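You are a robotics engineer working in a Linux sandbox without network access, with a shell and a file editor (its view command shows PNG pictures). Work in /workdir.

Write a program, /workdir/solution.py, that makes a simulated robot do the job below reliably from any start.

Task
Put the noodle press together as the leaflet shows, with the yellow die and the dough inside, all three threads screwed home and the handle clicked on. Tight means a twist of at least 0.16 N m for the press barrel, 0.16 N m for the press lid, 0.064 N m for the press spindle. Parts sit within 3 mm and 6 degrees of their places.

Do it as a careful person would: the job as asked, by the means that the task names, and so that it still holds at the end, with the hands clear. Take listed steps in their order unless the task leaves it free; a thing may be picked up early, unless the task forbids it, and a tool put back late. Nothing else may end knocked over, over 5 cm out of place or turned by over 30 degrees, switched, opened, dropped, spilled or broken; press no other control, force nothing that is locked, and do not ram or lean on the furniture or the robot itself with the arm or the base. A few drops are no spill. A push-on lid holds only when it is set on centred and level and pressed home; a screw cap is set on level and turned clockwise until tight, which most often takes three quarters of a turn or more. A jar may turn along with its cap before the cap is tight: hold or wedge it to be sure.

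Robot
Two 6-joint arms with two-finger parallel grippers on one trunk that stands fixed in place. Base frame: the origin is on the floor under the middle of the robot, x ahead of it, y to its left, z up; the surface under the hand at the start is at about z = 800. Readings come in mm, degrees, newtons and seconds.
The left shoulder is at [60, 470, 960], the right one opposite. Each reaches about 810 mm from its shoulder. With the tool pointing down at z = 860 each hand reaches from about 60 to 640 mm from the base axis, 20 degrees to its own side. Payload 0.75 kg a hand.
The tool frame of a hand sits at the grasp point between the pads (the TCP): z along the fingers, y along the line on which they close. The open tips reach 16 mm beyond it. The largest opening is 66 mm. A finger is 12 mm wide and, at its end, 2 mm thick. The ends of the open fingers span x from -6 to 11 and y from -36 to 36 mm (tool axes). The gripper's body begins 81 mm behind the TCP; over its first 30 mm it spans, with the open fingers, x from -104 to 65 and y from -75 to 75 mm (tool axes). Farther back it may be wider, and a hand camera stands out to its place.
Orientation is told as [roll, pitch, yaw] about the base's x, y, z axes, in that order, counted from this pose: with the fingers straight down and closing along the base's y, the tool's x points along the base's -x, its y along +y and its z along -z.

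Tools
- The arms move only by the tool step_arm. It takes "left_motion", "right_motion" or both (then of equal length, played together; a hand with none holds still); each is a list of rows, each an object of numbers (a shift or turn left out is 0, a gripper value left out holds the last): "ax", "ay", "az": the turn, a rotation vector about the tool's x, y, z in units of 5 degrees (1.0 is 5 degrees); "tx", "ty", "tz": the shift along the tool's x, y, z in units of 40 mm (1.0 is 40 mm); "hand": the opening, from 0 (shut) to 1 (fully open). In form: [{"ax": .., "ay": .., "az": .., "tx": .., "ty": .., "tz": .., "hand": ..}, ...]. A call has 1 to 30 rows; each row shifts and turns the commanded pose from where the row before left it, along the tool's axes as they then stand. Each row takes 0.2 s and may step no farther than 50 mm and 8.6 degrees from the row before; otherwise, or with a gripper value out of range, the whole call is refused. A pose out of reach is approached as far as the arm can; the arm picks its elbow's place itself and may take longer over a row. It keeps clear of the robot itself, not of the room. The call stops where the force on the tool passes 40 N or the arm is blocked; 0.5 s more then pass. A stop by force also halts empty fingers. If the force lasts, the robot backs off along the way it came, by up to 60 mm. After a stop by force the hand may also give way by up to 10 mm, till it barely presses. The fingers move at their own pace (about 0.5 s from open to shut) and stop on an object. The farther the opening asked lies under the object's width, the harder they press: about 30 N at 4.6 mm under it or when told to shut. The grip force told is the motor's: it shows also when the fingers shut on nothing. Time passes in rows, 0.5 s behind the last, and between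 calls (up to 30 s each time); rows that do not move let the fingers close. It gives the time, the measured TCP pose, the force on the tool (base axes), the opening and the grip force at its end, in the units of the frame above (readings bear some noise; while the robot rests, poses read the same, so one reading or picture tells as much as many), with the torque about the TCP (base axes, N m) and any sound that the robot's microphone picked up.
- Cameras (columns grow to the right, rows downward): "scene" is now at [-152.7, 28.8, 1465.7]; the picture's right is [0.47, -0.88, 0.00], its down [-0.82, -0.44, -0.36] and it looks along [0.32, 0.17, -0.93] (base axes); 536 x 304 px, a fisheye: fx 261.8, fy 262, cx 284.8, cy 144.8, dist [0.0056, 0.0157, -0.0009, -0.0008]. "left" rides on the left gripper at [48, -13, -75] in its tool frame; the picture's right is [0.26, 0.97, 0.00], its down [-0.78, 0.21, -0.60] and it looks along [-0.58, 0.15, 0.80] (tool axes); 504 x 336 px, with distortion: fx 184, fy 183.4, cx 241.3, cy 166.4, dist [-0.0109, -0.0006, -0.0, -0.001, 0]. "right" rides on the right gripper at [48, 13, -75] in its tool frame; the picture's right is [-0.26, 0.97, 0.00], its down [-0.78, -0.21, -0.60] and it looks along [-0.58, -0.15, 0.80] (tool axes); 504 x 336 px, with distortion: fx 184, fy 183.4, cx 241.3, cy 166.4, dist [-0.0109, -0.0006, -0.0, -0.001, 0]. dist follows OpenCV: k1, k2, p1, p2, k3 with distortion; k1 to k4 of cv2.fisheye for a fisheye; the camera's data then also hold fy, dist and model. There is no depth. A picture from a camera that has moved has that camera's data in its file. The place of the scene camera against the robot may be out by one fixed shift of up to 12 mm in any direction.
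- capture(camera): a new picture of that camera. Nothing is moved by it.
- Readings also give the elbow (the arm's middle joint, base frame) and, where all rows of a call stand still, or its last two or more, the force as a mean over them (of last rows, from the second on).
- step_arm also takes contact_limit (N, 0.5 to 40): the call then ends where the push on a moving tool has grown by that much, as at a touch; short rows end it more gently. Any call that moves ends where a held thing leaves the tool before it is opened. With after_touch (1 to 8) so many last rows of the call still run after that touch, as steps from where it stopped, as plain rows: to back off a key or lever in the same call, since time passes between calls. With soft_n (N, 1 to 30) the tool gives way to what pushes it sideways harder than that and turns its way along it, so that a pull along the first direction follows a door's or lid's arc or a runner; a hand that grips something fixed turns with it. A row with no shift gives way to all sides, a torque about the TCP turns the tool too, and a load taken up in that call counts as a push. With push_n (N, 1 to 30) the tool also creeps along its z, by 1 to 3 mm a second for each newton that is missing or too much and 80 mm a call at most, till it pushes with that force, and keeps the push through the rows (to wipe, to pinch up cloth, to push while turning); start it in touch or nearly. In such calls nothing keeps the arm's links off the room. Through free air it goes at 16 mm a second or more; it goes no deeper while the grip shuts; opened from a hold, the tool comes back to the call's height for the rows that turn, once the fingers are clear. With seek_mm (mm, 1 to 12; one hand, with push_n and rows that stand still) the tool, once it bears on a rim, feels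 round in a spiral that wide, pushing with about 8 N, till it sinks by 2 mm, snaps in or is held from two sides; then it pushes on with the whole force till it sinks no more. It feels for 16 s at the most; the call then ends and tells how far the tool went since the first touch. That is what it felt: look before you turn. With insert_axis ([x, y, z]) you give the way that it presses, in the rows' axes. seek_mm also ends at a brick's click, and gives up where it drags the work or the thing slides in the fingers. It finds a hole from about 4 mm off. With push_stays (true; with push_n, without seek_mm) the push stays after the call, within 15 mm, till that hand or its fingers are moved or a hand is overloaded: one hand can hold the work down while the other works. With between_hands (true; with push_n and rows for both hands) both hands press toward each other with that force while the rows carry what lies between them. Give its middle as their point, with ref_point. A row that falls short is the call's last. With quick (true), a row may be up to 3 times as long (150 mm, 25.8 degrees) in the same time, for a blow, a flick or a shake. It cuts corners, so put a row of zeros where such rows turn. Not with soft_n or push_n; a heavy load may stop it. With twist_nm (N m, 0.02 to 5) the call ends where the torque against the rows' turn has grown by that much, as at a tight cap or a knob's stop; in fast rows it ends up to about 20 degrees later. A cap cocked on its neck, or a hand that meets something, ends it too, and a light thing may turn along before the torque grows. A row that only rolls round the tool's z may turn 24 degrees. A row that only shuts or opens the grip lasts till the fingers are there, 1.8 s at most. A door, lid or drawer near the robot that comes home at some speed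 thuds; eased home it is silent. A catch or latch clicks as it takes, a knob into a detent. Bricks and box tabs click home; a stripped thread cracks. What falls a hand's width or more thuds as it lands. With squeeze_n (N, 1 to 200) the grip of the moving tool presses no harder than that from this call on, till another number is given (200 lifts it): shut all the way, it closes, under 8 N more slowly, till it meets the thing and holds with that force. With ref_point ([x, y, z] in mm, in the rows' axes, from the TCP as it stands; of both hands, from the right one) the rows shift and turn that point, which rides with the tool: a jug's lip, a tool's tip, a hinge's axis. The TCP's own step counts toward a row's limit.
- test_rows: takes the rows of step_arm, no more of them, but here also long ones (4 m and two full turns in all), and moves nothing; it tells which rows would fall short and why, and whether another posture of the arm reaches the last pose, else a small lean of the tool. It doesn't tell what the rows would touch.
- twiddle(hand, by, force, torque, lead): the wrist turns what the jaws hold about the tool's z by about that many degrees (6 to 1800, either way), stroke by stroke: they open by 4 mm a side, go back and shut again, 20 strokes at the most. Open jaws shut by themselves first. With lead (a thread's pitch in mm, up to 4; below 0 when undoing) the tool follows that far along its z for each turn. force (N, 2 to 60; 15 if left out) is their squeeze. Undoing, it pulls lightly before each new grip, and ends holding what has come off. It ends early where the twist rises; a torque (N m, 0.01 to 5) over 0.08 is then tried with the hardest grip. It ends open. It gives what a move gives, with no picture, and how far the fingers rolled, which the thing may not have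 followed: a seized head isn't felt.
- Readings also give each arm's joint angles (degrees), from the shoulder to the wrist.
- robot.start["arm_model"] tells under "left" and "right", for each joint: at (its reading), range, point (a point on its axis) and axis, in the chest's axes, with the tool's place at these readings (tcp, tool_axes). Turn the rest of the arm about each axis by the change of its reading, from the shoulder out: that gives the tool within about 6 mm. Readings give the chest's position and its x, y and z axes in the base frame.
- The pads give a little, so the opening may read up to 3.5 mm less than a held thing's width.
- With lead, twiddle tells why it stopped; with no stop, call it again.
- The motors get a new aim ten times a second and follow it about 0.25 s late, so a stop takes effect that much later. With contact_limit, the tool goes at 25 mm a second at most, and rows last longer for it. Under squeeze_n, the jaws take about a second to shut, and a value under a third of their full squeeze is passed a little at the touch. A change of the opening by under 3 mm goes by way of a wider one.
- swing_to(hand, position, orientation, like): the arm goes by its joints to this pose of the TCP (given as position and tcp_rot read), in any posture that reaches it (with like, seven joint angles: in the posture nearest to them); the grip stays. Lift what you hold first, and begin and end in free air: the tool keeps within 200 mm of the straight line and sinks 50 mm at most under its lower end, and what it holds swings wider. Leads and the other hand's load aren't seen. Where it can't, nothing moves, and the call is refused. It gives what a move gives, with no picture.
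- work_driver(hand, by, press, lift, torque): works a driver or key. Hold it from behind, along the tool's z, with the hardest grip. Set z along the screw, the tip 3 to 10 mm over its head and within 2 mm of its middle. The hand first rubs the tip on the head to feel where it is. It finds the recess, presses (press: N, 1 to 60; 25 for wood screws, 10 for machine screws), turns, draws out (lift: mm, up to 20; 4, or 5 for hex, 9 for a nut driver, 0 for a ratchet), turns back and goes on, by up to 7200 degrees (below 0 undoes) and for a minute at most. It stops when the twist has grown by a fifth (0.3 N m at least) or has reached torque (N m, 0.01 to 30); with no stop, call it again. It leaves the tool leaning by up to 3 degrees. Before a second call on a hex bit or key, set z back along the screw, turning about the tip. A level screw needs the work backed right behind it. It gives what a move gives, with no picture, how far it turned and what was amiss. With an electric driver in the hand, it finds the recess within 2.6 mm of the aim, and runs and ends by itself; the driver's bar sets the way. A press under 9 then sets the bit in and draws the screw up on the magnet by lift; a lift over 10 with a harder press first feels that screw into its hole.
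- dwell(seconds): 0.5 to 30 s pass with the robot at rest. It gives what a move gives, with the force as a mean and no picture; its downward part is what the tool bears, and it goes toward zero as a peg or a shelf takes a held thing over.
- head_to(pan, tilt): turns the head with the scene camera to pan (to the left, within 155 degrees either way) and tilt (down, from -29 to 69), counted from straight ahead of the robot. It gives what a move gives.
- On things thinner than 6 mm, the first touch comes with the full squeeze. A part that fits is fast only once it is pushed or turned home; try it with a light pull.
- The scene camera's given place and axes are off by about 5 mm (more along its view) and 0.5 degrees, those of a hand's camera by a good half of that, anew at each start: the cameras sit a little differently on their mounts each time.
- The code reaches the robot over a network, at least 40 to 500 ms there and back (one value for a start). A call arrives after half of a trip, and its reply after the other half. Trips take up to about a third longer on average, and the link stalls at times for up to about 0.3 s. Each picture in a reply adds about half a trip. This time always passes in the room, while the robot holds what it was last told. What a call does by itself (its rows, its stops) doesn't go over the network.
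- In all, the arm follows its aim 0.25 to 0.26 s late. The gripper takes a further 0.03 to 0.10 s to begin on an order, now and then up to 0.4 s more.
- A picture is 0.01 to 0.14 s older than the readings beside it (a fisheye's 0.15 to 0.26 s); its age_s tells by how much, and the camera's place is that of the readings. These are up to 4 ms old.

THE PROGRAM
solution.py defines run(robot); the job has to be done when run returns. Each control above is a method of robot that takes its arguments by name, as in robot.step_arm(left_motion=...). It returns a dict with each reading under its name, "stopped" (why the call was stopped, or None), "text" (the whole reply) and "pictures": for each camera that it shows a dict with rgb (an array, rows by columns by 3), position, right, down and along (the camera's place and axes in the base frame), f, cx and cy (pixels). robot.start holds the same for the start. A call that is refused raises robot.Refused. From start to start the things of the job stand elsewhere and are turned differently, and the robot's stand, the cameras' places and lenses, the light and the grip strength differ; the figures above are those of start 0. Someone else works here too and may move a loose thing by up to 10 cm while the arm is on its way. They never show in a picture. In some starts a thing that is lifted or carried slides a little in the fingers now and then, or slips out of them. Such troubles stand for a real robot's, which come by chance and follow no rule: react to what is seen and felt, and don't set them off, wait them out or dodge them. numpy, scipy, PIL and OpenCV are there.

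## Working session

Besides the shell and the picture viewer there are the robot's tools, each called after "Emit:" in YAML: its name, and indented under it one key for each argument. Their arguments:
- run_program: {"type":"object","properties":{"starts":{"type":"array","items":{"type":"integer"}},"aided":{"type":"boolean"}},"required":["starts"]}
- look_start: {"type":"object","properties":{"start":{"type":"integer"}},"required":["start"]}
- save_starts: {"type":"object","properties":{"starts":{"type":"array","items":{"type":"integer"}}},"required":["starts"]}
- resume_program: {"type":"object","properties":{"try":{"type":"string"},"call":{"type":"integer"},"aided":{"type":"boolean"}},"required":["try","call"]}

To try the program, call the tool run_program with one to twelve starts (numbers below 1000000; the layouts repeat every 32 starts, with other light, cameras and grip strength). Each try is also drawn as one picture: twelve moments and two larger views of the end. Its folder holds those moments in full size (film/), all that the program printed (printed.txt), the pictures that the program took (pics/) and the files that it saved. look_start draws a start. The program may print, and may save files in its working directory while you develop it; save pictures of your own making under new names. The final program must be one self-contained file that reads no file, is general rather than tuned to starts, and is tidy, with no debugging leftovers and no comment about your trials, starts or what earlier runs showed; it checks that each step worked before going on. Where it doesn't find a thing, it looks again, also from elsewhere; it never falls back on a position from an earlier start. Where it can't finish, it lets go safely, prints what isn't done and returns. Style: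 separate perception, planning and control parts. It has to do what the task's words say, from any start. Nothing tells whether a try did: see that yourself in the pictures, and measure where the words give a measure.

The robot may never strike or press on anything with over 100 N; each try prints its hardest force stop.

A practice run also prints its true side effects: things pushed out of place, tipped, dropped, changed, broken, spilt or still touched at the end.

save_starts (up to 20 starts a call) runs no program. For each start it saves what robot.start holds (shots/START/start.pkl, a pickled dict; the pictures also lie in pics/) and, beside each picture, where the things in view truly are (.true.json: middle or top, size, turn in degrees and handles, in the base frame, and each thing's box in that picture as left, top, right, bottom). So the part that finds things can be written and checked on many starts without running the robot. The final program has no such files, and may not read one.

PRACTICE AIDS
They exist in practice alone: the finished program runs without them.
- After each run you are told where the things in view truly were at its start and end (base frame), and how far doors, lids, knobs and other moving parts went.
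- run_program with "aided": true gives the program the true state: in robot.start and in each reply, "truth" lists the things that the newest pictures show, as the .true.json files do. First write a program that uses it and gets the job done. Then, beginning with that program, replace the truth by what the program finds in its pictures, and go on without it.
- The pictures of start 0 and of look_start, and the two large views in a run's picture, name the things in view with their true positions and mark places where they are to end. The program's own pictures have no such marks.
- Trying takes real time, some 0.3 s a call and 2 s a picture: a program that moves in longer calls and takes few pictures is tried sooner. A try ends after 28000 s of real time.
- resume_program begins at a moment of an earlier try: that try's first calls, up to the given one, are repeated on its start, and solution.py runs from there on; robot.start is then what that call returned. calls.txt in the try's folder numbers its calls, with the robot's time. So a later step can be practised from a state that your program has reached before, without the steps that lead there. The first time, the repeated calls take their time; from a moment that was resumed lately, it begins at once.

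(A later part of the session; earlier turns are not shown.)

```bash
cd /workdir; wc -l src/*.py; cat src/e_planning.py
```

```text
   281 src/a_geometry.py
   240 src/b_models.py
   487 src/c_vision.py
   194 src/d_scene.py
   407 src/e_planning.py
   363 src/f_control.py
   357 src/g_job.py
  2329 total


# ======================================================================================
# Planning
# ======================================================================================

PLENTY = 40.0       # clearances beyond this are not told apart
STROKE = 252.0      # how far the wrist turns in one go
STANDOFF = 45.0     # from how far back a part is approached


@lru_cache(maxsize=None)
def gripper_skin(opening):
    """Points on the gripper in the tool's frame, densest at the fingertips."""
    blades = fingers(opening)
    tips = np.vstack([blade.skin(4) for blade in blades[::2]])
    return np.vstack([tips[tips[:, 2] > -8]] + [blade.skin(13) for blade in blades] + [part.skin(26) for part in PALM])


def clearance(points, solids):
    """For each point, how far it is from the solids."""
    gaps = np.full(len(points), 2 * PLENTY)
    low, high = points.min(0), points.max(0)
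    for solid in solids:
        middle, radius = solid.ball
        if norm(middle - np.clip(middle, low, high)) < radius + 2 * PLENTY:
            near = ((points - middle) ** 2).sum(1) < (radius + 2 * PLENTY) ** 2
            gaps[near] = np.minimum(gaps[near], solid.distance(points[near]))
    return gaps


def aimed(bearing, lean, spin=0.0):
    """The orientation of a tool that points down, leans towards a bearing and is rolled about itself."""
    return turn(Z, bearing) @ turn(Y, -lean) @ DOWN @ turn(Z, spin)


def cheapest(options, surcharge):
    """Of (cost, option) pairs, the best once a surcharge is added that is slow to work out."""
    best = (np.inf, None)
    for cost, option in sorted(options, key=lambda pair: pair[0]):
        if cost >= best[0]:
            break
        best = min(best, (cost + surcharge(option), option), key=lambda pair: pair[0])
    return best


class Reach:
    """Tells where one arm can go, and by which way."""
    FOREARM = 32.0
    LEVERS = np.array([7, 9, 7, 5.4, 5.4, 5.4])     # mm at the tool for each degree of a joint
    FIELD = np.array([1.25, 0.87])      # half the picture's width and height, over the focal length
    SIGHT = unit([-0.31, 0, 0.95])      # in the tool's frame: the camera looks this way over the fingertips

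    def __init__(self, side, calibration):
        self.side, self.calibration, self.arm = side, calibration, calibration.arms[side]

    def joints(self, tool):
        q = self.calibration.joints(self.side, tool)
        return q if q is not None and self.arm.room(q) > 2 else None

    def strain(self, q):
        """How poorly the arm is placed for fine work: stretched, near a joint's end or with a straight wrist."""
        return (2.0 * ramp(q[2] - self.arm.crank, 50, 12) ** 2 + 1.5 * ramp(self.arm.room(q), 12, 0) ** 2
                + 2.0 * ramp(abs(q[4]), 28, 5) ** 2 + (q[3] / 90) ** 2 + 0.2 * (q[5] / 180) ** 2)

    def effort(self, *tools):
        """The greatest strain on a short way through those poses."""
        postures = []
        for tool in tools:
            postures.append(self.joints(tool))
            if postures[-1] is None or np.abs(postures[-1] - postures[0]).max() > 45:
                return np.inf
        return max(self.strain(q) for q in postures)

    def gap(self, q, opening, obstacles, load=None):
        """The clearance of the forearm, the gripper and its load (points in the tool's frame)."""
        elbow, wrist, tool = self.arm.links(q + self.calibration.errors(self.side, q))
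        skin = gripper_skin(2 * round(opening / 2))
        points = apply(tool, skin if load is None else np.vstack([skin, load]))
        return min(clearance(points, obstacles + TRUNK).min(), PLENTY,
                   clearance(np.linspace(elbow, wrist, 8), obstacles).min() - self.FOREARM)

    def crowding(self, tool, opening, things, floor):
        """The cost of working that near to the things and the floor; farther from the tips, more room is needed."""
        skin = gripper_skin(2 * round(opening / 2))
        points = apply(tool, skin)
        needed = 1.5 + 0.09 * np.linalg.norm(skin[:, ::2] - PINCH[:3:2, 3], axis=1)
        aside = (clearance(points, things + TRUNK) - needed).min()
        above = points[:, 2] - floor(points) - needed
        q = self.joints(tool)
        elbow, wrist, _ = self.arm.links(q + self.calibration.errors(self.side, q))
        forearm = np.linspace(elbow, wrist, 8)
        arm = min(clearance(forearm, things + TRUNK).min(), forearm[:, 2].min() - COUNTER - 28) - self.FOREARM - 12
        if min(aside, above.min(), arm) < 0:
            return np.inf
        return 1.5 * ramp(min(aside, arm), 14, 0) ** 2 + 0.6 * ramp(above[skin[:, 2] < -20].min(), 20, 0) + ramp(above.min(), 3, 0)

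    def sight(self, tool, points, screens):
        """The share of the points that the hand's camera has in its picture, not hidden by the screens."""
        camera = tool @ self.calibration.mounts[self.side]
        own = apply(inv(camera), points)
        seen = (np.abs(own[:, :2]) < own[:, 2:] * self.FIELD).all(1)
        return np.mean(seen & (np.min([solid.entry(camera[:3, 3], points) for solid in screens], 0) > 1))

    def between(self, start, goal, pace, eased=False):
        """Joint readings from start (left out) to goal, no joint moving the tool by much more than pace in each.

        An eased way begins and ends gently: the shoulder is slower off the mark than the elbow, which makes the hand dip.
        """
        travel = norm(self.arm.forward(goal)[:3, 3] - self.arm.forward(start)[:3, 3])
        count = int(np.ceil(max((np.abs(goal - start) * self.LEVERS).max() / pace, travel / pace, 1))) + 2 * eased
        speeds = np.minimum(np.arange(1, count + 1) / 4, np.arange(count, 0, -1) / 2).clip(0, 1) if eased else np.ones(count)
        return list(start + np.outer(np.cumsum(speeds) / speeds.sum(), goal - start))

    def raised(self, q, height, drawn):
        """Readings with the tool lifted to a height, and drawn in towards the shoulder at least that far."""
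        tool = self.calibration.tool(self.side, q)
        inward = unit((self.arm.shoulder - tool[:3, 3]) * [1, 1, 0])
        for further in (0, 15, 30, 60, 100, 150):
            lifted = self.joints(pose(inward * (drawn + further) + Z * max(height - tool[2, 3], 0)) @ tool)
            if lifted is not None and np.abs(lifted - q)[3:].max() < 90:
                return lifted
        return None

    def route(self, start, goal, opening, obstacles, load=None, margin=25.0):
        """Corner postures of the lowest way to the goal that keeps the margin, else of the clearest; or None."""
        ends = [self.calibration.tool(self.side, q)[:3, 3] for q in (start, goal)]
        end_gaps = [self.gap(q, opening, obstacles, load) for q in (start, goal)]

        def spare(corners, beat):
            least = np.inf
            for a, b in zip([start] + corners, corners):
                for q in self.between(a, b, 25):
                    place = self.calibration.tool(self.side, q)[:3, 3]
                    wanted = min([margin] + [gap - 3 + 0.15 * norm(place - end) for gap, end in zip(end_gaps, ends)])
                    least = min(least, self.gap(q, opening, obstacles, load) - wanted)
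                    if least < beat:
                        return least
            return least

        top = max(end[2] for end in ends)
        options = [[goal]]
        for drawn, height in product((0, 90), top + np.array([0, 40, 90, 150, 230])):
            up, down = self.raised(start, height, drawn), self.raised(goal, height, drawn)
            lift, sink = (self.raised(q, min(height, end[2] + 90), 0) for q, end in zip((start, goal), ends))
            options.append([lift, up, down, sink, goal] if drawn else [up, down, goal])
        best, most = None, -0.6 * margin
        for corners in options:
            corners = [q for q in corners if q is not None]
            if (least := spare(corners, most)) > most:
                best, most = corners, least
                if most >= 0:
                    break
        return best

    def viewpoints(self, target, distance, obstacles, screens, start, earlier=(), slant=33.0):
        """Postures from which the camera sees the target, the best first; earlier lines of sight are shunned."""
        bearing = heading(target - self.arm.shoulder)
        around = target + 12 * np.array([X, -X, Y, -Y])
        options = []
        for swung, lean, spin in product((0, -30, 30, -60, 60), (-15, 0, 15, 30, 45, 60), (0, -50, 50, -100, 100, -150, 150)):
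            tool = aimed(bearing + swung, lean, spin)
            sight = tool[:3, :3] @ self.SIGHT
            eye = target - sight * distance
            tool[:3, 3] = eye - tool[:3, :3] @ self.calibration.mounts[self.side][:3, 3]
            q = self.joints(tool)
            if q is not None:
                alike = sum(4 * ramp(angle_between(sight, other), 50, 0) ** 2 for other in earlier)
                hidden = np.mean(np.min([solid.entry(eye, around) for solid in screens] + [np.ones(4)], 0) < 0.9)
                cost = ((angle_between(sight, -Z) - slant) / 18) ** 2 + np.abs(q - start).max() / 150
                options.append((cost + alike + 12 * hidden + 0.5 * self.strain(q), q))
        for _, q in sorted(options, key=lambda option: option[0]):
            if self.gap(q, MAX_OPENING, obstacles) > 22:
                yield q


@dataclass
class Grasp:
    """A planned pick: the part's pose is turned about its axis so that the grip applies as it stands."""
    side: str
    where: np.ndarray
    grip: Grip

    @property
    def tool(self):
        return self.where @ self.grip.tool

    @property
    def opening(self):
        return min(MAX_OPENING, self.grip.width + 18)


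@lru_cache(maxsize=None)
def fits_round(part, grip):
    """Whether the fingers can get to a grip and close on it without meeting the part elsewhere."""
    widths = (grip.width + 2, (grip.width + min(MAX_OPENING, grip.width + 18)) / 2, min(MAX_OPENING, grip.width + 18))
    ways = [(0, width) for width in widths] + [(back, widths[-1]) for back in (8, 16, 28)]
    return all(clearance(apply(grip.tool @ shift(z=-back), gripper_skin(2 * round(width / 2))), part.solids).min() > 0.3
               for back, width in ways)


class Planner:
    """Chooses grasps, the way a part is set on or put down, and the place for the press."""
    TURNS = [turn(Z, angle) for angle in range(0, 360, 15)]

    def __init__(self, scene, reaches):
        self.scene, self.reaches = scene, reaches
        self.blocked = []       # tool poses that the hand did not get to

    def grasp(self, part, where, further, things=None, sides=("left", "right")):
        """The best grasp and its cost; further(side, grip) is the cost of what follows."""
        things = self.scene.things(part) if things is None else things
        ends = [where] + [part.upended(where)] * (part is DOUGH)
        spins = self.TURNS[::12] if part is HANDLE else self.TURNS
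        further = lru_cache(maxsize=None)(further)
        options = []
        for side, end, spin, grip in product(sides, ends, spins, part.grips):
            grasp = Grasp(side, end @ spin, grip)
            tool = grasp.tool
            askew = abs(tool[2, 1])
            if tool[2, 2] > -0.3 or askew > 0.45 or not fits_round(part, grip):
                continue
            effort = self.reaches[side].effort(tool, tool @ shift(z=-STANDOFF), shift(z=20) @ tool)
            shunned = sum(3 for other in self.blocked
                          if norm(other[:3, 3] - tool[:3, 3]) < 25 and abs(other[:3, 1] @ tool[:3, 1]) > 0.85)
            options.append((grip.cost + 0.6 * effort + 3 * askew + shunned, grasp))

        def surcharge(grasp):
            cost = further(grasp.side, grasp.grip)
            for back, opening, weight in ((0, grasp.opening, 1), (20, grasp.opening, 0), (STANDOFF, MAX_OPENING, 0)):
                if np.isfinite(cost):
                    crowding = self.reaches[grasp.side].crowding(grasp.tool @ shift(z=-back), opening, things,
                                                                 lambda points: self.scene.ground.floor(points, part, where))
                    cost += crowding if weight or np.isinf(crowding) else 0
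            return cost

        return cheapest(options, surcharge)

    def placing(self, side, part, tool, width, goals, above, drawback=lambda where: 0.0):
        """The cost and the best of the goal poses, turned about the vertical, for a part held by that tool pose."""
        reach, things = self.reaches[side], self.scene.things(part)

        def surcharge(where):
            if part is HANDLE and clearance(apply(where, part.skin[::4]), things + TRUNK).min() < 12 and where[2, 3] < COUNTER + 50:
                return np.inf
            return drawback(where) + reach.crowding(where @ tool, min(width + 8, MAX_OPENING), things,
                                                    lambda points: COUNTER + BOARD * (self.scene.ground.room(points, 1000) < 4))

        @lru_cache(maxsize=None)
        def best_turn(index):
            turned = [about(part.middle(goals[index][1]), spin) @ goals[index][1] for spin in self.TURNS]
            return cheapest([(reach.effort(shift(z=above) @ where @ tool, where @ tool, where @ tool @ shift(z=-20)), where)
                             for where in turned], surcharge)

        cost, index = cheapest([(cost, index) for index, (cost, _) in enumerate(goals)], lambda index: best_turn(index)[0])
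        return cost, None if index is None else best_turn(index)[1]

    def sight(self, side, tool, opening, carried):
        """How much of the stand a hand's camera sees past its fingers and the solids that it carries."""
        stand = self.scene.stand
        tower = [solid for part, where in self.scene.fitted.items() for solid in placed(part.solids, stand @ where)]
        return self.reaches[side].sight(tool, apply(stand, PLATE_RIM), placed(fingers(opening) + carried, tool) + tower)

    def outlooks(self, side, tool, opening, load):
        """Poses at or near a tool's pose from which the camera sees much of the stand, the best first."""
        reach, options = self.reaches[side], []
        for way in [0 * Z] + [np.r_[far * bearing, up] for far, up, bearing in product((70, 140), (20, 70), COMPASS)]:
            sight = self.sight(side, pose(way) @ tool, opening, load.solids if load else [])
            options.append((3 * ramp(sight, 0.45, 0) + norm(way) / 200, way))
        for _, way in sorted(options, key=lambda option: option[0]):
            q = reach.joints(pose(way) @ tool)
            if q is not None and (not way.any() or reach.gap(q, opening, self.scene.obstacles(), load and load.skin) > 20):
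                yield pose(way) @ tool

    def setting_on(self, side, step, tool, width):
        """The cost and the pose for setting a held part on: the camera should see the stand, and the handle lie along it."""
        stand, carried = self.scene.stand, placed(step.part.solids, inv(tool))
        level = step.rim - 4 if step.part is PISTON else max(step.rest, step.rim - 22)

        def drawback(where):
            sight = self.sight(side, shift(z=step.hover - level) @ where @ tool, width, carried)
            across = step.part is HANDLE and abs(where[:3, 0] @ stand[:3, 1]) > 0.1
            return 3 * ramp(sight, 0.5, 0.2) + 4 * ramp(sight, 0.2, 0.1) + 3 * across

        return self.placing(side, step.part, tool, width, [(0, stand @ shift(z=level))], step.hover - level, drawback)

    def lowest_level(self, step, where, tool, width):
        """How deep a part can be brought before the fingers, about to open, come near the press."""
        points = apply(inv(self.scene.stand) @ where @ tool, gripper_skin(2 * round(min(width + 5, MAX_OPENING) / 2)))
        level = step.rim - 4
        while level > step.rest and clearance(points + Z * (level - 1 + COUNTER - where[2, 3]), self.scene.landmark()).min() > 1.5:
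            level -= 1
        return max(level, step.rest)

    def direct(self, step):
        """The best grasp with which a part can be set on at once, and its cost."""
        return self.grasp(step.part, self.scene.places[step.part],
                          lambda side, grip: self.setting_on(side, step, grip.tool, grip.width)[0] + 0.7 * (side == "right"))

    def rests(self, part):
        """Level spots from which the left hand can take a part well, with their costs."""
        ground, things, reach = self.scene.ground, self.scene.things(part), self.reaches["left"]
        radius = 25 if part is HANDLE else np.hypot(*part.skin[:, :2].T).max()
        spots = ground.level_spots(radius + 4)
        spots = spots[np.linalg.norm((spots - reach.arm.shoulder)[:, :2], axis=1) < 600]
        free = np.min([clearance(spots + Z * height, things) for height in (5, 35, 66)], 0) - radius
        options = []
        for spot, gap in zip(spots[free > 15], free[free > 15]):
            tool = pose(spot + Z * part.grips[0].tool[2, 3], aimed(heading(spot - reach.arm.shoulder), 0))
            cost = 0.6 * reach.effort(tool @ shift(z=-STANDOFF)) + ramp(gap, 50, 15) + ramp(spot[0] - ground.edge, 110, 35)
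            options.append((cost + norm(spot - self.scene.stand[:3, 3]) / 500, spot))
        chosen = []
        for cost, spot in sorted(options, key=lambda option: option[0]):
            if np.isfinite(cost) and all(norm(spot - other) > 45 for _, other in chosen):
                chosen.append((cost, spot))
        return chosen

    def putting_down(self, side, part, tool, width, rests):
        """The cost and the pose for putting a held part down: upright if it can be, else tipped or on its side."""
        across = unit(tool[:3, 1] * [1, 1, 0])
        rests = [(cost, spot) for cost, spot in rests if norm(spot - self.reaches[side].arm.shoulder) < 760]
        tipping = np.degrees(np.arctan2(np.hypot(*part.skin[part.skin[:, 2] < 1, :2].T).max(), part.height / 2))
        goals = []
        for angle in (0, 15, -15, 30, -30, 45, -45, 90, -90, 135, -135, 180):
            posture = turn(across, angle) @ shift(z=-part.height / 2)
            posture = shift(z=-part.lowest(posture)) @ posture
            cost = abs(angle) / 12 if abs(angle) < tipping - 8 else 5 if abs(angle) == 90 else 9
            if -0.3 > (posture @ tool)[2, 2]:
                goals += [(cost + more, pose(spot) @ posture) for more, spot in rests[:14 if angle == 0 else 4]]
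        return self.placing(side, part, tool, width, goals, 30)

    def relay(self, part):
        """The best grasp for bringing a part to a better place, and its cost."""
        rests = self.rests(part)
        return self.grasp(part, self.scene.places[part],
                          lambda side, grip: self.putting_down(side, part, grip.tool, grip.width, rests)[0])

    def turning(self, part, plain):
        """The grasp for turning a part on the press from above, with the wrist wound back, or None.

        A slight lean spares a stretched arm.
        """
        reach = self.reaches["left"]
        seat = self.scene.stand @ shift(z=self.scene.fitted[part][2, 3])
        upright = pose(plain.tool[2, 3] * Z, plain.tool)
        sideways = np.cross(unit((seat[:3, 3] - reach.arm.shoulder) * [1, 1, 0]), Z) @ seat[:3, :3]
        options = []
        for lean, spin in product((0, 2, 4, 6), self.TURNS):
            leaning = about(apply(upright, PINCH[2, 3] * Z), rot(sideways * lean))
            grasp = Grasp("left", seat, Grip(leaning @ spin @ upright, plain.width, 0))
            q = reach.joints(grasp.tool)
            if q is not None and abs(reach.arm.mirror * q[5] + STROKE / 2) < 9:
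                options.append((0.25 * lean, grasp))
        return cheapest(options, lambda grasp: reach.effort(grasp.tool, shift(z=8) @ grasp.tool))[1]

    def pressing(self, top):
        """The cost, and the hand and its pose, for pressing on a spot with the shut fingertips."""
        options = []
        for (side, reach), lean, spin in product(self.reaches.items(), (0, 10, 20, 30, 40), (0, 90, -90)):
            tool = pose(top[:3, 3], aimed(heading(top[:3, 3] - reach.arm.shoulder), lean, spin)) @ shift(-3, 0, -17)
            options.append((reach.effort(tool, shift(z=35) @ tool) + lean / 30 + 0.5 * (side == "right"), (side, tool)))
        return min(options, key=lambda option: option[0])

    def site_cost(self, places):
        """How poorly the arms can work on a press that stands at those places."""
        spans = {}
        for side, step, lean in (("left", STEPS[-2], 0), ("right", STEPS[-1], 50)):
            arm, tool = self.reaches[side].arm, step.part.grips[0].tool
            ahead = np.linalg.norm(places[..., :2] - arm.shoulder[:2], axis=-1) - arm.hand * np.sin(np.radians(lean))
            up = COUNTER + step.rim + tool[2, 3] + arm.hand * np.cos(np.radians(lean)) - arm.shoulder[2]
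            spans[side] = np.hypot(ahead, up) - arm.upper - arm.fore
        return (2.5 * ramp(spans["left"], -50, -5) ** 2 + 10 * ramp(spans["left"], -5, 100)
                + 1.5 * ramp(spans["right"], -45, -5) ** 2 + 4 * ramp(places[..., 0], 290, 240))

    def dragging(self, handhold):
        """A grasp on the press and a free way to slide it to where the arms work clearly better on it, or None."""
        stand, ground, others = self.scene.stand, self.scene.ground, self.scene.others(*self.scene.fitted)
        ways = np.array(tiles((-180, 60), (-60, 220), 5, 0))
        costs = self.site_cost(stand[:3, 3] + ways) - self.site_cost(stand[:3, 3]) + np.linalg.norm(ways, axis=1) / 200
        ways, costs = ways[costs < -1.5], costs[costs < -1.5]
        feet = STAND.skin[STAND.skin[:, 2] < 1]
        overhang = 22.0 * (np.abs(feet[:, 1]) > 40)
        feet, skin = apply(stand, feet), apply(stand, STAND.skin[::2])
        shares = np.linspace(0, 1, 9)
        rooms = ground.room(feet + shares[:, None, None, None] * ways[:, None], overhang).min(2)
        free = (rooms >= np.minimum(rooms[0], 6)).all(0)
        costs += ramp(ground.room(feet + ways[:, None]).min(1), 8, -16)
        outline = box(-85, 85, -72, 72, 0, 300).moved(stand)
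        loose = np.vstack([apply(where, part.skin[::3]) for part, where in self.scene.places.items()] + [0 * Z])

        @lru_cache(maxsize=None)
        def best_grasp(index):
            gaps = [clearance(skin + share * ways[index], others).min() for share in shares]
            apart, apart_now = (outline.distance(loose - way).min() for way in (ways[index], 0))
            if min(gaps) < min(gaps[0], 8) or apart < min(apart_now, 15):
                return np.inf, None
            options = []
            for (side, reach), spin, grip in product(self.reaches.items(), self.TURNS[::2], HANDHOLDS[handhold]):
                grasp = Grasp(side, stand @ spin, grip)
                effort = reach.effort(grasp.tool, grasp.tool @ shift(z=-STANDOFF), pose(1.2 * ways[index]) @ grasp.tool)
                options.append((0.3 * (grip.cost + effort) + 1.5 * ramp(apart, 45, 15), grasp))
            return cheapest(options, lambda grasp: 0.3 * sum(
                self.reaches[grasp.side].crowding(pose(way) @ grasp.tool, grasp.opening, others, lambda points: COUNTER)
                for way in (0 * Z, ways[index])))

        cost, index = cheapest(list(zip(costs[free], np.flatnonzero(free))), lambda index: best_grasp(index)[0])
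        return (best_grasp(index)[1], ways[index]) if cost < -0.5 else None
```

```bash
cd /workdir; cat src/g_job.py
```

```text
# ======================================================================================
# The job
# ======================================================================================

class Job:
    """Goes through the leaflet, checks each step, and tries it again if it failed."""
    ATTEMPTS = 6

    def __init__(self, robot):
        self.robot, self.body = robot, Body(robot)
        self.scene, self.calibration = self.body.scene, self.body.calibration
        self.planner = Planner(self.scene, {side: hand.reach for side, hand in self.body.hands.items()})
        self.done = []

    def work(self):
        if self.attempt("survey", self.body.survey):
            for step in STEPS:
                if not self.attempt(step.part.name, self.carry_out, step):
                    break
                self.done.append(step)
        self.attempt("clearing the hands", self.let_go)

    def attempt(self, name, action, *arguments):
        for _ in range(self.ATTEMPTS):
            try:
                action(*arguments)
                return True
            except (Trouble, self.robot.Refused) as trouble:
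                print(f"{name}: {trouble}")
                self.recover()
        return False

    def recover(self):
        """Notes what was lost from the hands and backs them off."""
        reply = self.robot.dwell(seconds=0.5)
        for side in sorted(self.body.out):
            hand = self.body.hands[side]
            hand.read(reply)
            if hand.load and hand.opening < 3:
                part, where = hand.load.part, hand.tool @ hand.load.pose
                self.scene.places[part], hand.load = shift(z=COUNTER - part.lowest(where)) @ where, None
            if hand.load:
                hand.withdraw(30 * Z)
            else:
                hand.withdraw(-30 * hand.tool[:3, 2])
                hand.open_to(MAX_OPENING)

    def let_go(self):
        for hand in self.body.hands.values():
            if hand.load:
                self.put_down(hand)
        self.body.park()

    def carry_out(self, step):
        if step.part not in self.scene.fitted:
            hand = next((hand for hand in self.body.hands.values() if hand.load), None)
            if hand is None:
                self.make_room(step)
                hand = self.fetch(step)
            self.set_on(step, hand)
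        if step.thread:
            self.screw(step)
        if step.part is HANDLE and not any(hand.snapped for hand in self.body.hands.values()):
            self.click(step)

    # ---- fetching ----

    def plan_fetch(self, step):
        """The grasp to take a part with, and whether it can be set on with that grasp."""
        cost, grasp = self.planner.direct(step)
        if cost > 3.5:
            first_leg, detour = self.planner.relay(step.part)
            if first_leg + 2 < cost:
                return detour, False
        if grasp is None:
            raise Trouble("there is no way to grasp it")
        return grasp, True

    def fetch(self, step):
        """Gets a part into a hand that can set it on, if need be by way of a better place on the counter."""
        part = step.part
        for _ in range(6):
            if part not in self.scene.places:
                self.body.search(part)
            middle = part.middle(self.scene.places[part])
            hand = self.body.hand("left" if middle[1] > -20 else "right")
            views = self.body.inspect(hand, part)
            if views:
                grasp, direct = self.plan_fetch(step)
                hand = self.body.hand(grasp.side)
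                self.pick(hand, part, grasp, views)
                if direct:
                    return hand
                self.put_down(hand)
        raise Trouble("it does not get into the hand as it should")

    def pick(self, hand, part, grasp, views):
        screens = self.scene.things(part)
        hand.open_to(grasp.opening)
        self.body.reach(hand, grasp.tool @ shift(z=-STANDOFF))
        view = hand.look()
        near = refine([view], part.solids, grasp.where, (6, 6, 6, 2, 2, 2), (6, 4, 3, 2, 1, 0.8), screens)
        if near.score < part.sure - 0.12:
            raise Trouble("it is no longer where it was")
        fit = refine(views + [view], part.solids, near.pose, (5, 5, 5, 4, 4, 4), (3, 2, 1.5, 1, 0.8), screens, slack=3)
        grasp.where = levelled(part, fit.pose)
        if not hand.approach(grasp.tool):
            self.planner.blocked.append(grasp.tool)
            raise Trouble("the fingers met something on the way to it")
        self.close_on(hand, grasp)
        held = inv(hand.tool) @ grasp.where
        hand.load = Load(part, shift(y=-(held @ grasp.grip.tool @ PINCH)[1, 3]) @ held, grasp.grip.width, grasp.where)
        del self.scene.places[part]
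        hand.withdraw(50 * Z)
        self.check_load(hand, hand.look())

    def close_on(self, hand, grasp):
        hand.open_to(0)
        if not -5 < hand.opening - grasp.grip.width < 3:
            self.planner.blocked.append(grasp.tool)
            hand.open_to(grasp.opening)
            raise Trouble("the fingers did not close on it as they should")

    def check_load(self, hand, view):
        """Makes sure that the part is still in the hand, and sees how it sits there."""
        if hand.opening < 3:
            raise Trouble("it slipped out of the fingers")
        fit = refit_held(view, hand.load.part, hand.tool, hand.load.pose, self.scene.things())
        if fit.score > 0.25:
            hand.load.pose = fit.pose

    def release(self, hand):
        hand.open_to(hand.load.width + 6)
        hand.load = None
        hand.withdraw(-STANDOFF * hand.tool[:3, 2])

    def put_down(self, hand):
        load = hand.load
        _, where = self.planner.putting_down(hand.side, load.part, inv(load.pose), load.width, self.planner.rests(load.part))
        where = load.origin if where is None else where
        self.body.reach(hand, shift(z=30) @ where @ inv(load.pose))
        self.check_load(hand, hand.look())
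        self.lower(hand, where, 12, -18)
        self.scene.places[load.part] = hand.tool @ load.pose
        self.release(hand)

    def lower(self, hand, where, free, end, within=np.inf):
        """Brings the held part down till it touches, from free to end above a pose, centred over it to within that much.

        Gives how high above that pose it ends.
        """
        def miss():
            return (hand.tool @ hand.load.pose - where)[:3, 3]

        def tool(height):
            return pose(where[:3, 2] * height) @ where @ inv(hand.load.pose)

        for _ in range(4):
            hand.slide(tool(free), 6)
            if norm(np.cross(miss(), where[:3, 2])) < within:
                break
        hand.feel(tool(end), 4)
        if hand.opening < 3:
            raise Trouble("it slipped out of the fingers")
        return miss()[2]

    # ---- setting on ----

    def sight(self, hand, refit=True):
        """Looks at the press, and at the part in the hand if there is one; gives the press's fit."""
        view = hand.look()
        self.calibration.loosen_stand(0.7, 0.3)
        if hand.load and refit:
            self.check_load(hand, view)
        return self.body.sight_press(hand, view)

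    def come_to(self, hand, tool_at):
        """Brings the hand to tool_at(the press's pose), by way of a good look at the press; gives that pose."""
        tool = tool_at(self.scene.stand)
        for outlook in islice(self.planner.outlooks(hand.side, tool, hand.opening, hand.load), 3):
            if self.body.go(hand, hand.reach.joints(outlook)) and (press := self.sight(hand)).score:
                if not np.allclose(outlook, tool):
                    self.body.reach(hand, tool_at(press.pose))
                    press = self.sight(hand)
                return press.pose
        self.body.find_stand()
        raise Trouble("the press is not where it was")

    def line_up(self, step, hand):
        """Holds the part over the press; gives the press's pose and the part's turn against it."""
        load = hand.load
        for _ in range(3):
            stand, held = self.scene.stand, load.pose
            _, where = self.planner.setting_on(hand.side, step, inv(held), load.width)
            if where is None:
                self.put_down(hand)
                raise Trouble("it cannot be set on the way it is held")
            spin = pose(rotation=inv(stand) @ where)
            seat = self.come_to(hand, lambda press: press @ shift(z=step.hover) @ spin @ inv(load.pose))
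            if norm(seat[:3, 3] - stand[:3, 3]) < 12 and angle_between(held[:3, 2], load.pose[:3, 2]) < 8:
                hand.slide(seat @ shift(z=step.rim + 9) @ spin @ inv(load.pose), 8, rest=1)
                return self.sight(hand, refit=not step.inside).pose, spin
        raise Trouble("it does not line up with the press")

    def set_on(self, step, hand):
        seat, spin = self.line_up(step, hand)
        if not (self.find_hole if step.part is SPINDLE else self.insert)(step, hand, seat, spin):
            raise Trouble("it does not go on")
        self.scene.fitted[step.part] = shift(z=step.rest) @ spin
        self.release(hand)
        self.check_seat(step, hand)

    def insert(self, step, hand, seat, spin):
        """Lowers the part by touch; if it lands on the rim, it is lifted and aimed anew, and at last it feels round."""
        load = hand.load
        lowest = self.planner.lowest_level(step, seat @ spin, inv(load.pose), load.width)
        for attempt in range(5):
            if attempt == (2 if step.inside else 3):
                hand.press(4, seek_mm=4)
            else:
                self.lower(hand, seat @ spin, step.rim + 4, lowest - 6 * (lowest <= step.rest), 1.0)
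            seat = self.sight(hand, refit=not step.inside).pose
            where = inv(seat) @ hand.tool @ load.pose
            if step.entered(where, 1.3 + 0.3 * attempt):
                if step.inside and where[2, 3] < lowest - 1.5:
                    hand.withdraw((lowest - where[2, 3]) * Z)
                return True
        return False

    def find_hole(self, step, hand, seat, spin):
        """For a part that goes in too little to see it: it has to get lower than on the rim beside the hole."""
        sideways = unit(hand.tool[:3, 1] * [1, 1, 0])
        away = unit((apply(seat, step.rim * Z) - self.calibration.camera(hand.side, hand.q)[:3, 3]) * [1, 1, 0])

        def level(way):
            return self.lower(hand, pose(way) @ seat @ spin, step.rim + 4, step.rest - 6, 0.8)

        rim = level(4.5 * sideways)
        return any(level((ahead + 0.7) * away + aside * sideways) < rim - 1.2
                   for ahead, aside in ((0, 0), (1.5, 0), (-1.5, 0), (0, -1.5), (0, 1.5), (0, 0)))

    def measure(self, step, hand):
        """The fit of a part on the press, in the stand's frame; if it looks amiss, it is looked at from elsewhere."""
        target, views = apply(self.scene.stand, (step.rim + step.part.height / 3) * Z), []
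        for distance in (0, 170, 220):
            view = self.body.view(hand, target, distance, 15 if step.inside else 50, views[1:]) if distance else hand.look()
            if view is not None:
                views.append(view)
                self.calibration.loosen_stand(0.7, 0.5)
                fit = self.scene.find_on_press(step, view, self.body.sight_press(hand, view).pose)
                if step.holds(fit):
                    break
        return fit

    def check_seat(self, step, hand):
        """Makes sure that a part sits centred and upright on the press; gives its level."""
        fit = self.measure(step, hand)
        if not step.holds(fit):
            self.scene.places[step.part] = self.scene.stand @ fit.pose
            del self.scene.fitted[step.part]
            raise Trouble("it does not sit right on the press")
        self.scene.fitted[step.part] = shift(z=fit.pose[2, 3]) @ turn(Z, heading(fit.pose[:3, 0]))
        return fit.pose[2, 3]

    # ---- fastening ----

    def screw(self, step):
        """Runs a part down its thread till it binds and tightens it slowly; it has to be home by then."""
        part, thread, hand = step.part, step.thread, self.body.hand("left")
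        if not (self.turn(step, hand, part.grips[0], 8.4, thread.binding)
                and self.turn(step, hand, thread.wrench, 1, thread.tight)):
            self.check_seat(step, hand)
            raise Trouble("it does not get tight")
        fit = self.measure(step, hand)
        if (fit.pose if step.holds(fit) else self.scene.fitted[part])[2, 3] > step.home + 2.5:
            raise Trouble("it binds before it is home")
        self.scene.fitted[part] = shift(z=step.home)
        self.scene.fast.append(part)

    def turn(self, step, hand, grip, pace, twist):
        """Turns a part stroke by stroke, at pace degrees a row; True if it met that twist."""
        grasp = self.planner.turning(step.part, grip)
        if grasp is None:
            raise Trouble("the hand does not get over it to turn it")
        self.reach_round(hand, grasp)
        for _ in range(10):
            self.centre(step, hand, grasp)
            self.close_on(hand, grasp)
            turned = hand.roll(30 * pace, pace, step.thread.pitch, twist_nm=twist)
            bound = "torque" in str(hand.reply["stopped"])
            hand.open_to(grasp.opening)
            grasp.where = shift(z=-step.thread.pitch * turned / 360) @ grasp.where
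            self.scene.fitted[step.part] = shift(z=np.clip(grasp.where[2, 3] - COUNTER, step.home, step.rest))
            if bound:
                break
            hand.roll(-turned)
        hand.withdraw(STANDOFF * Z)
        self.calibration.loosen_stand(1.5, 1.5)
        return bound

    def centre(self, step, hand, grasp):
        """Brings the open fingers evenly round a part on its thread."""
        grasp.where = self.scene.track(step.part, hand.look(), grasp.where)
        if grasp.where is None:
            raise Trouble("it is not between the fingers")
        for _ in range(3):
            if norm(offset(grasp.tool, hand.tool)[:3] / [1, 1, 2]) > 1:
                hand.slide(grasp.tool, 4)

    def click(self, step):
        top = self.scene.stand @ shift(z=self.scene.fitted[HANDLE][2, 3] + HANDLE.height)
        _, (side, tool) = self.planner.pressing(top)
        hand, on_stand = self.body.hand(side), inv(self.scene.stand) @ tool
        hand.open_to(0)
        tool = self.come_to(hand, lambda press: shift(z=25) @ press @ on_stand) @ on_stand
        hand.slide(shift(z=8) @ tool, 8)
        hand.slide(shift(z=-4) @ tool, 4, contact_limit=4)
        for force in (10, 18, 28):
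            hand.press(force, rows=8)
            if hand.snapped:
                break
        hand.withdraw(35 * Z)
        hand.open_to(MAX_OPENING)
        if self.check_seat(step, hand) > step.home + 2:
            raise Trouble("it has not clicked on")

    def make_room(self, step):
        """Slides the press to where the arms can work on it, if they can hardly do so where it stands."""
        handhold = BARREL if BARREL in self.scene.fast else STAND
        plan = step.part in (DIE, DOUGH, PISTON, LID) and self.planner.dragging(handhold)
        if plan:
            grasp, way = plan
            hand = self.body.hand(grasp.side)
            self.reach_round(hand, grasp)
            self.close_on(hand, grasp)
            self.calibration.set_stand(pose(hand.drag(way)) @ self.scene.stand, 5, 4)
            hand.open_to(grasp.opening)
            hand.withdraw(-STANDOFF * hand.tool[:3, 2])
            self.sight(hand)

    def reach_round(self, hand, grasp):
        """Brings the open fingers round a part of the press."""
        hand.open_to(grasp.opening)
        back = next(back for back in (STANDOFF, 35, 28, 20, 8) if hand.reach.joints(grasp.tool @ shift(z=-back)) is not None)
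        on_stand = inv(self.scene.stand) @ grasp.where
        grasp.where = self.come_to(hand, lambda press: press @ on_stand @ grasp.grip.tool @ shift(z=-back)) @ on_stand
        if not hand.approach(grasp.tool):
            raise Trouble("the fingers met something on the way to it")


def run(robot):
    job = Job(robot)
    job.work()
    missing = [step.part.name for step in STEPS if step not in job.done]
    print("Not done: " + ", ".join(missing) if missing else "The press is put together.")
```

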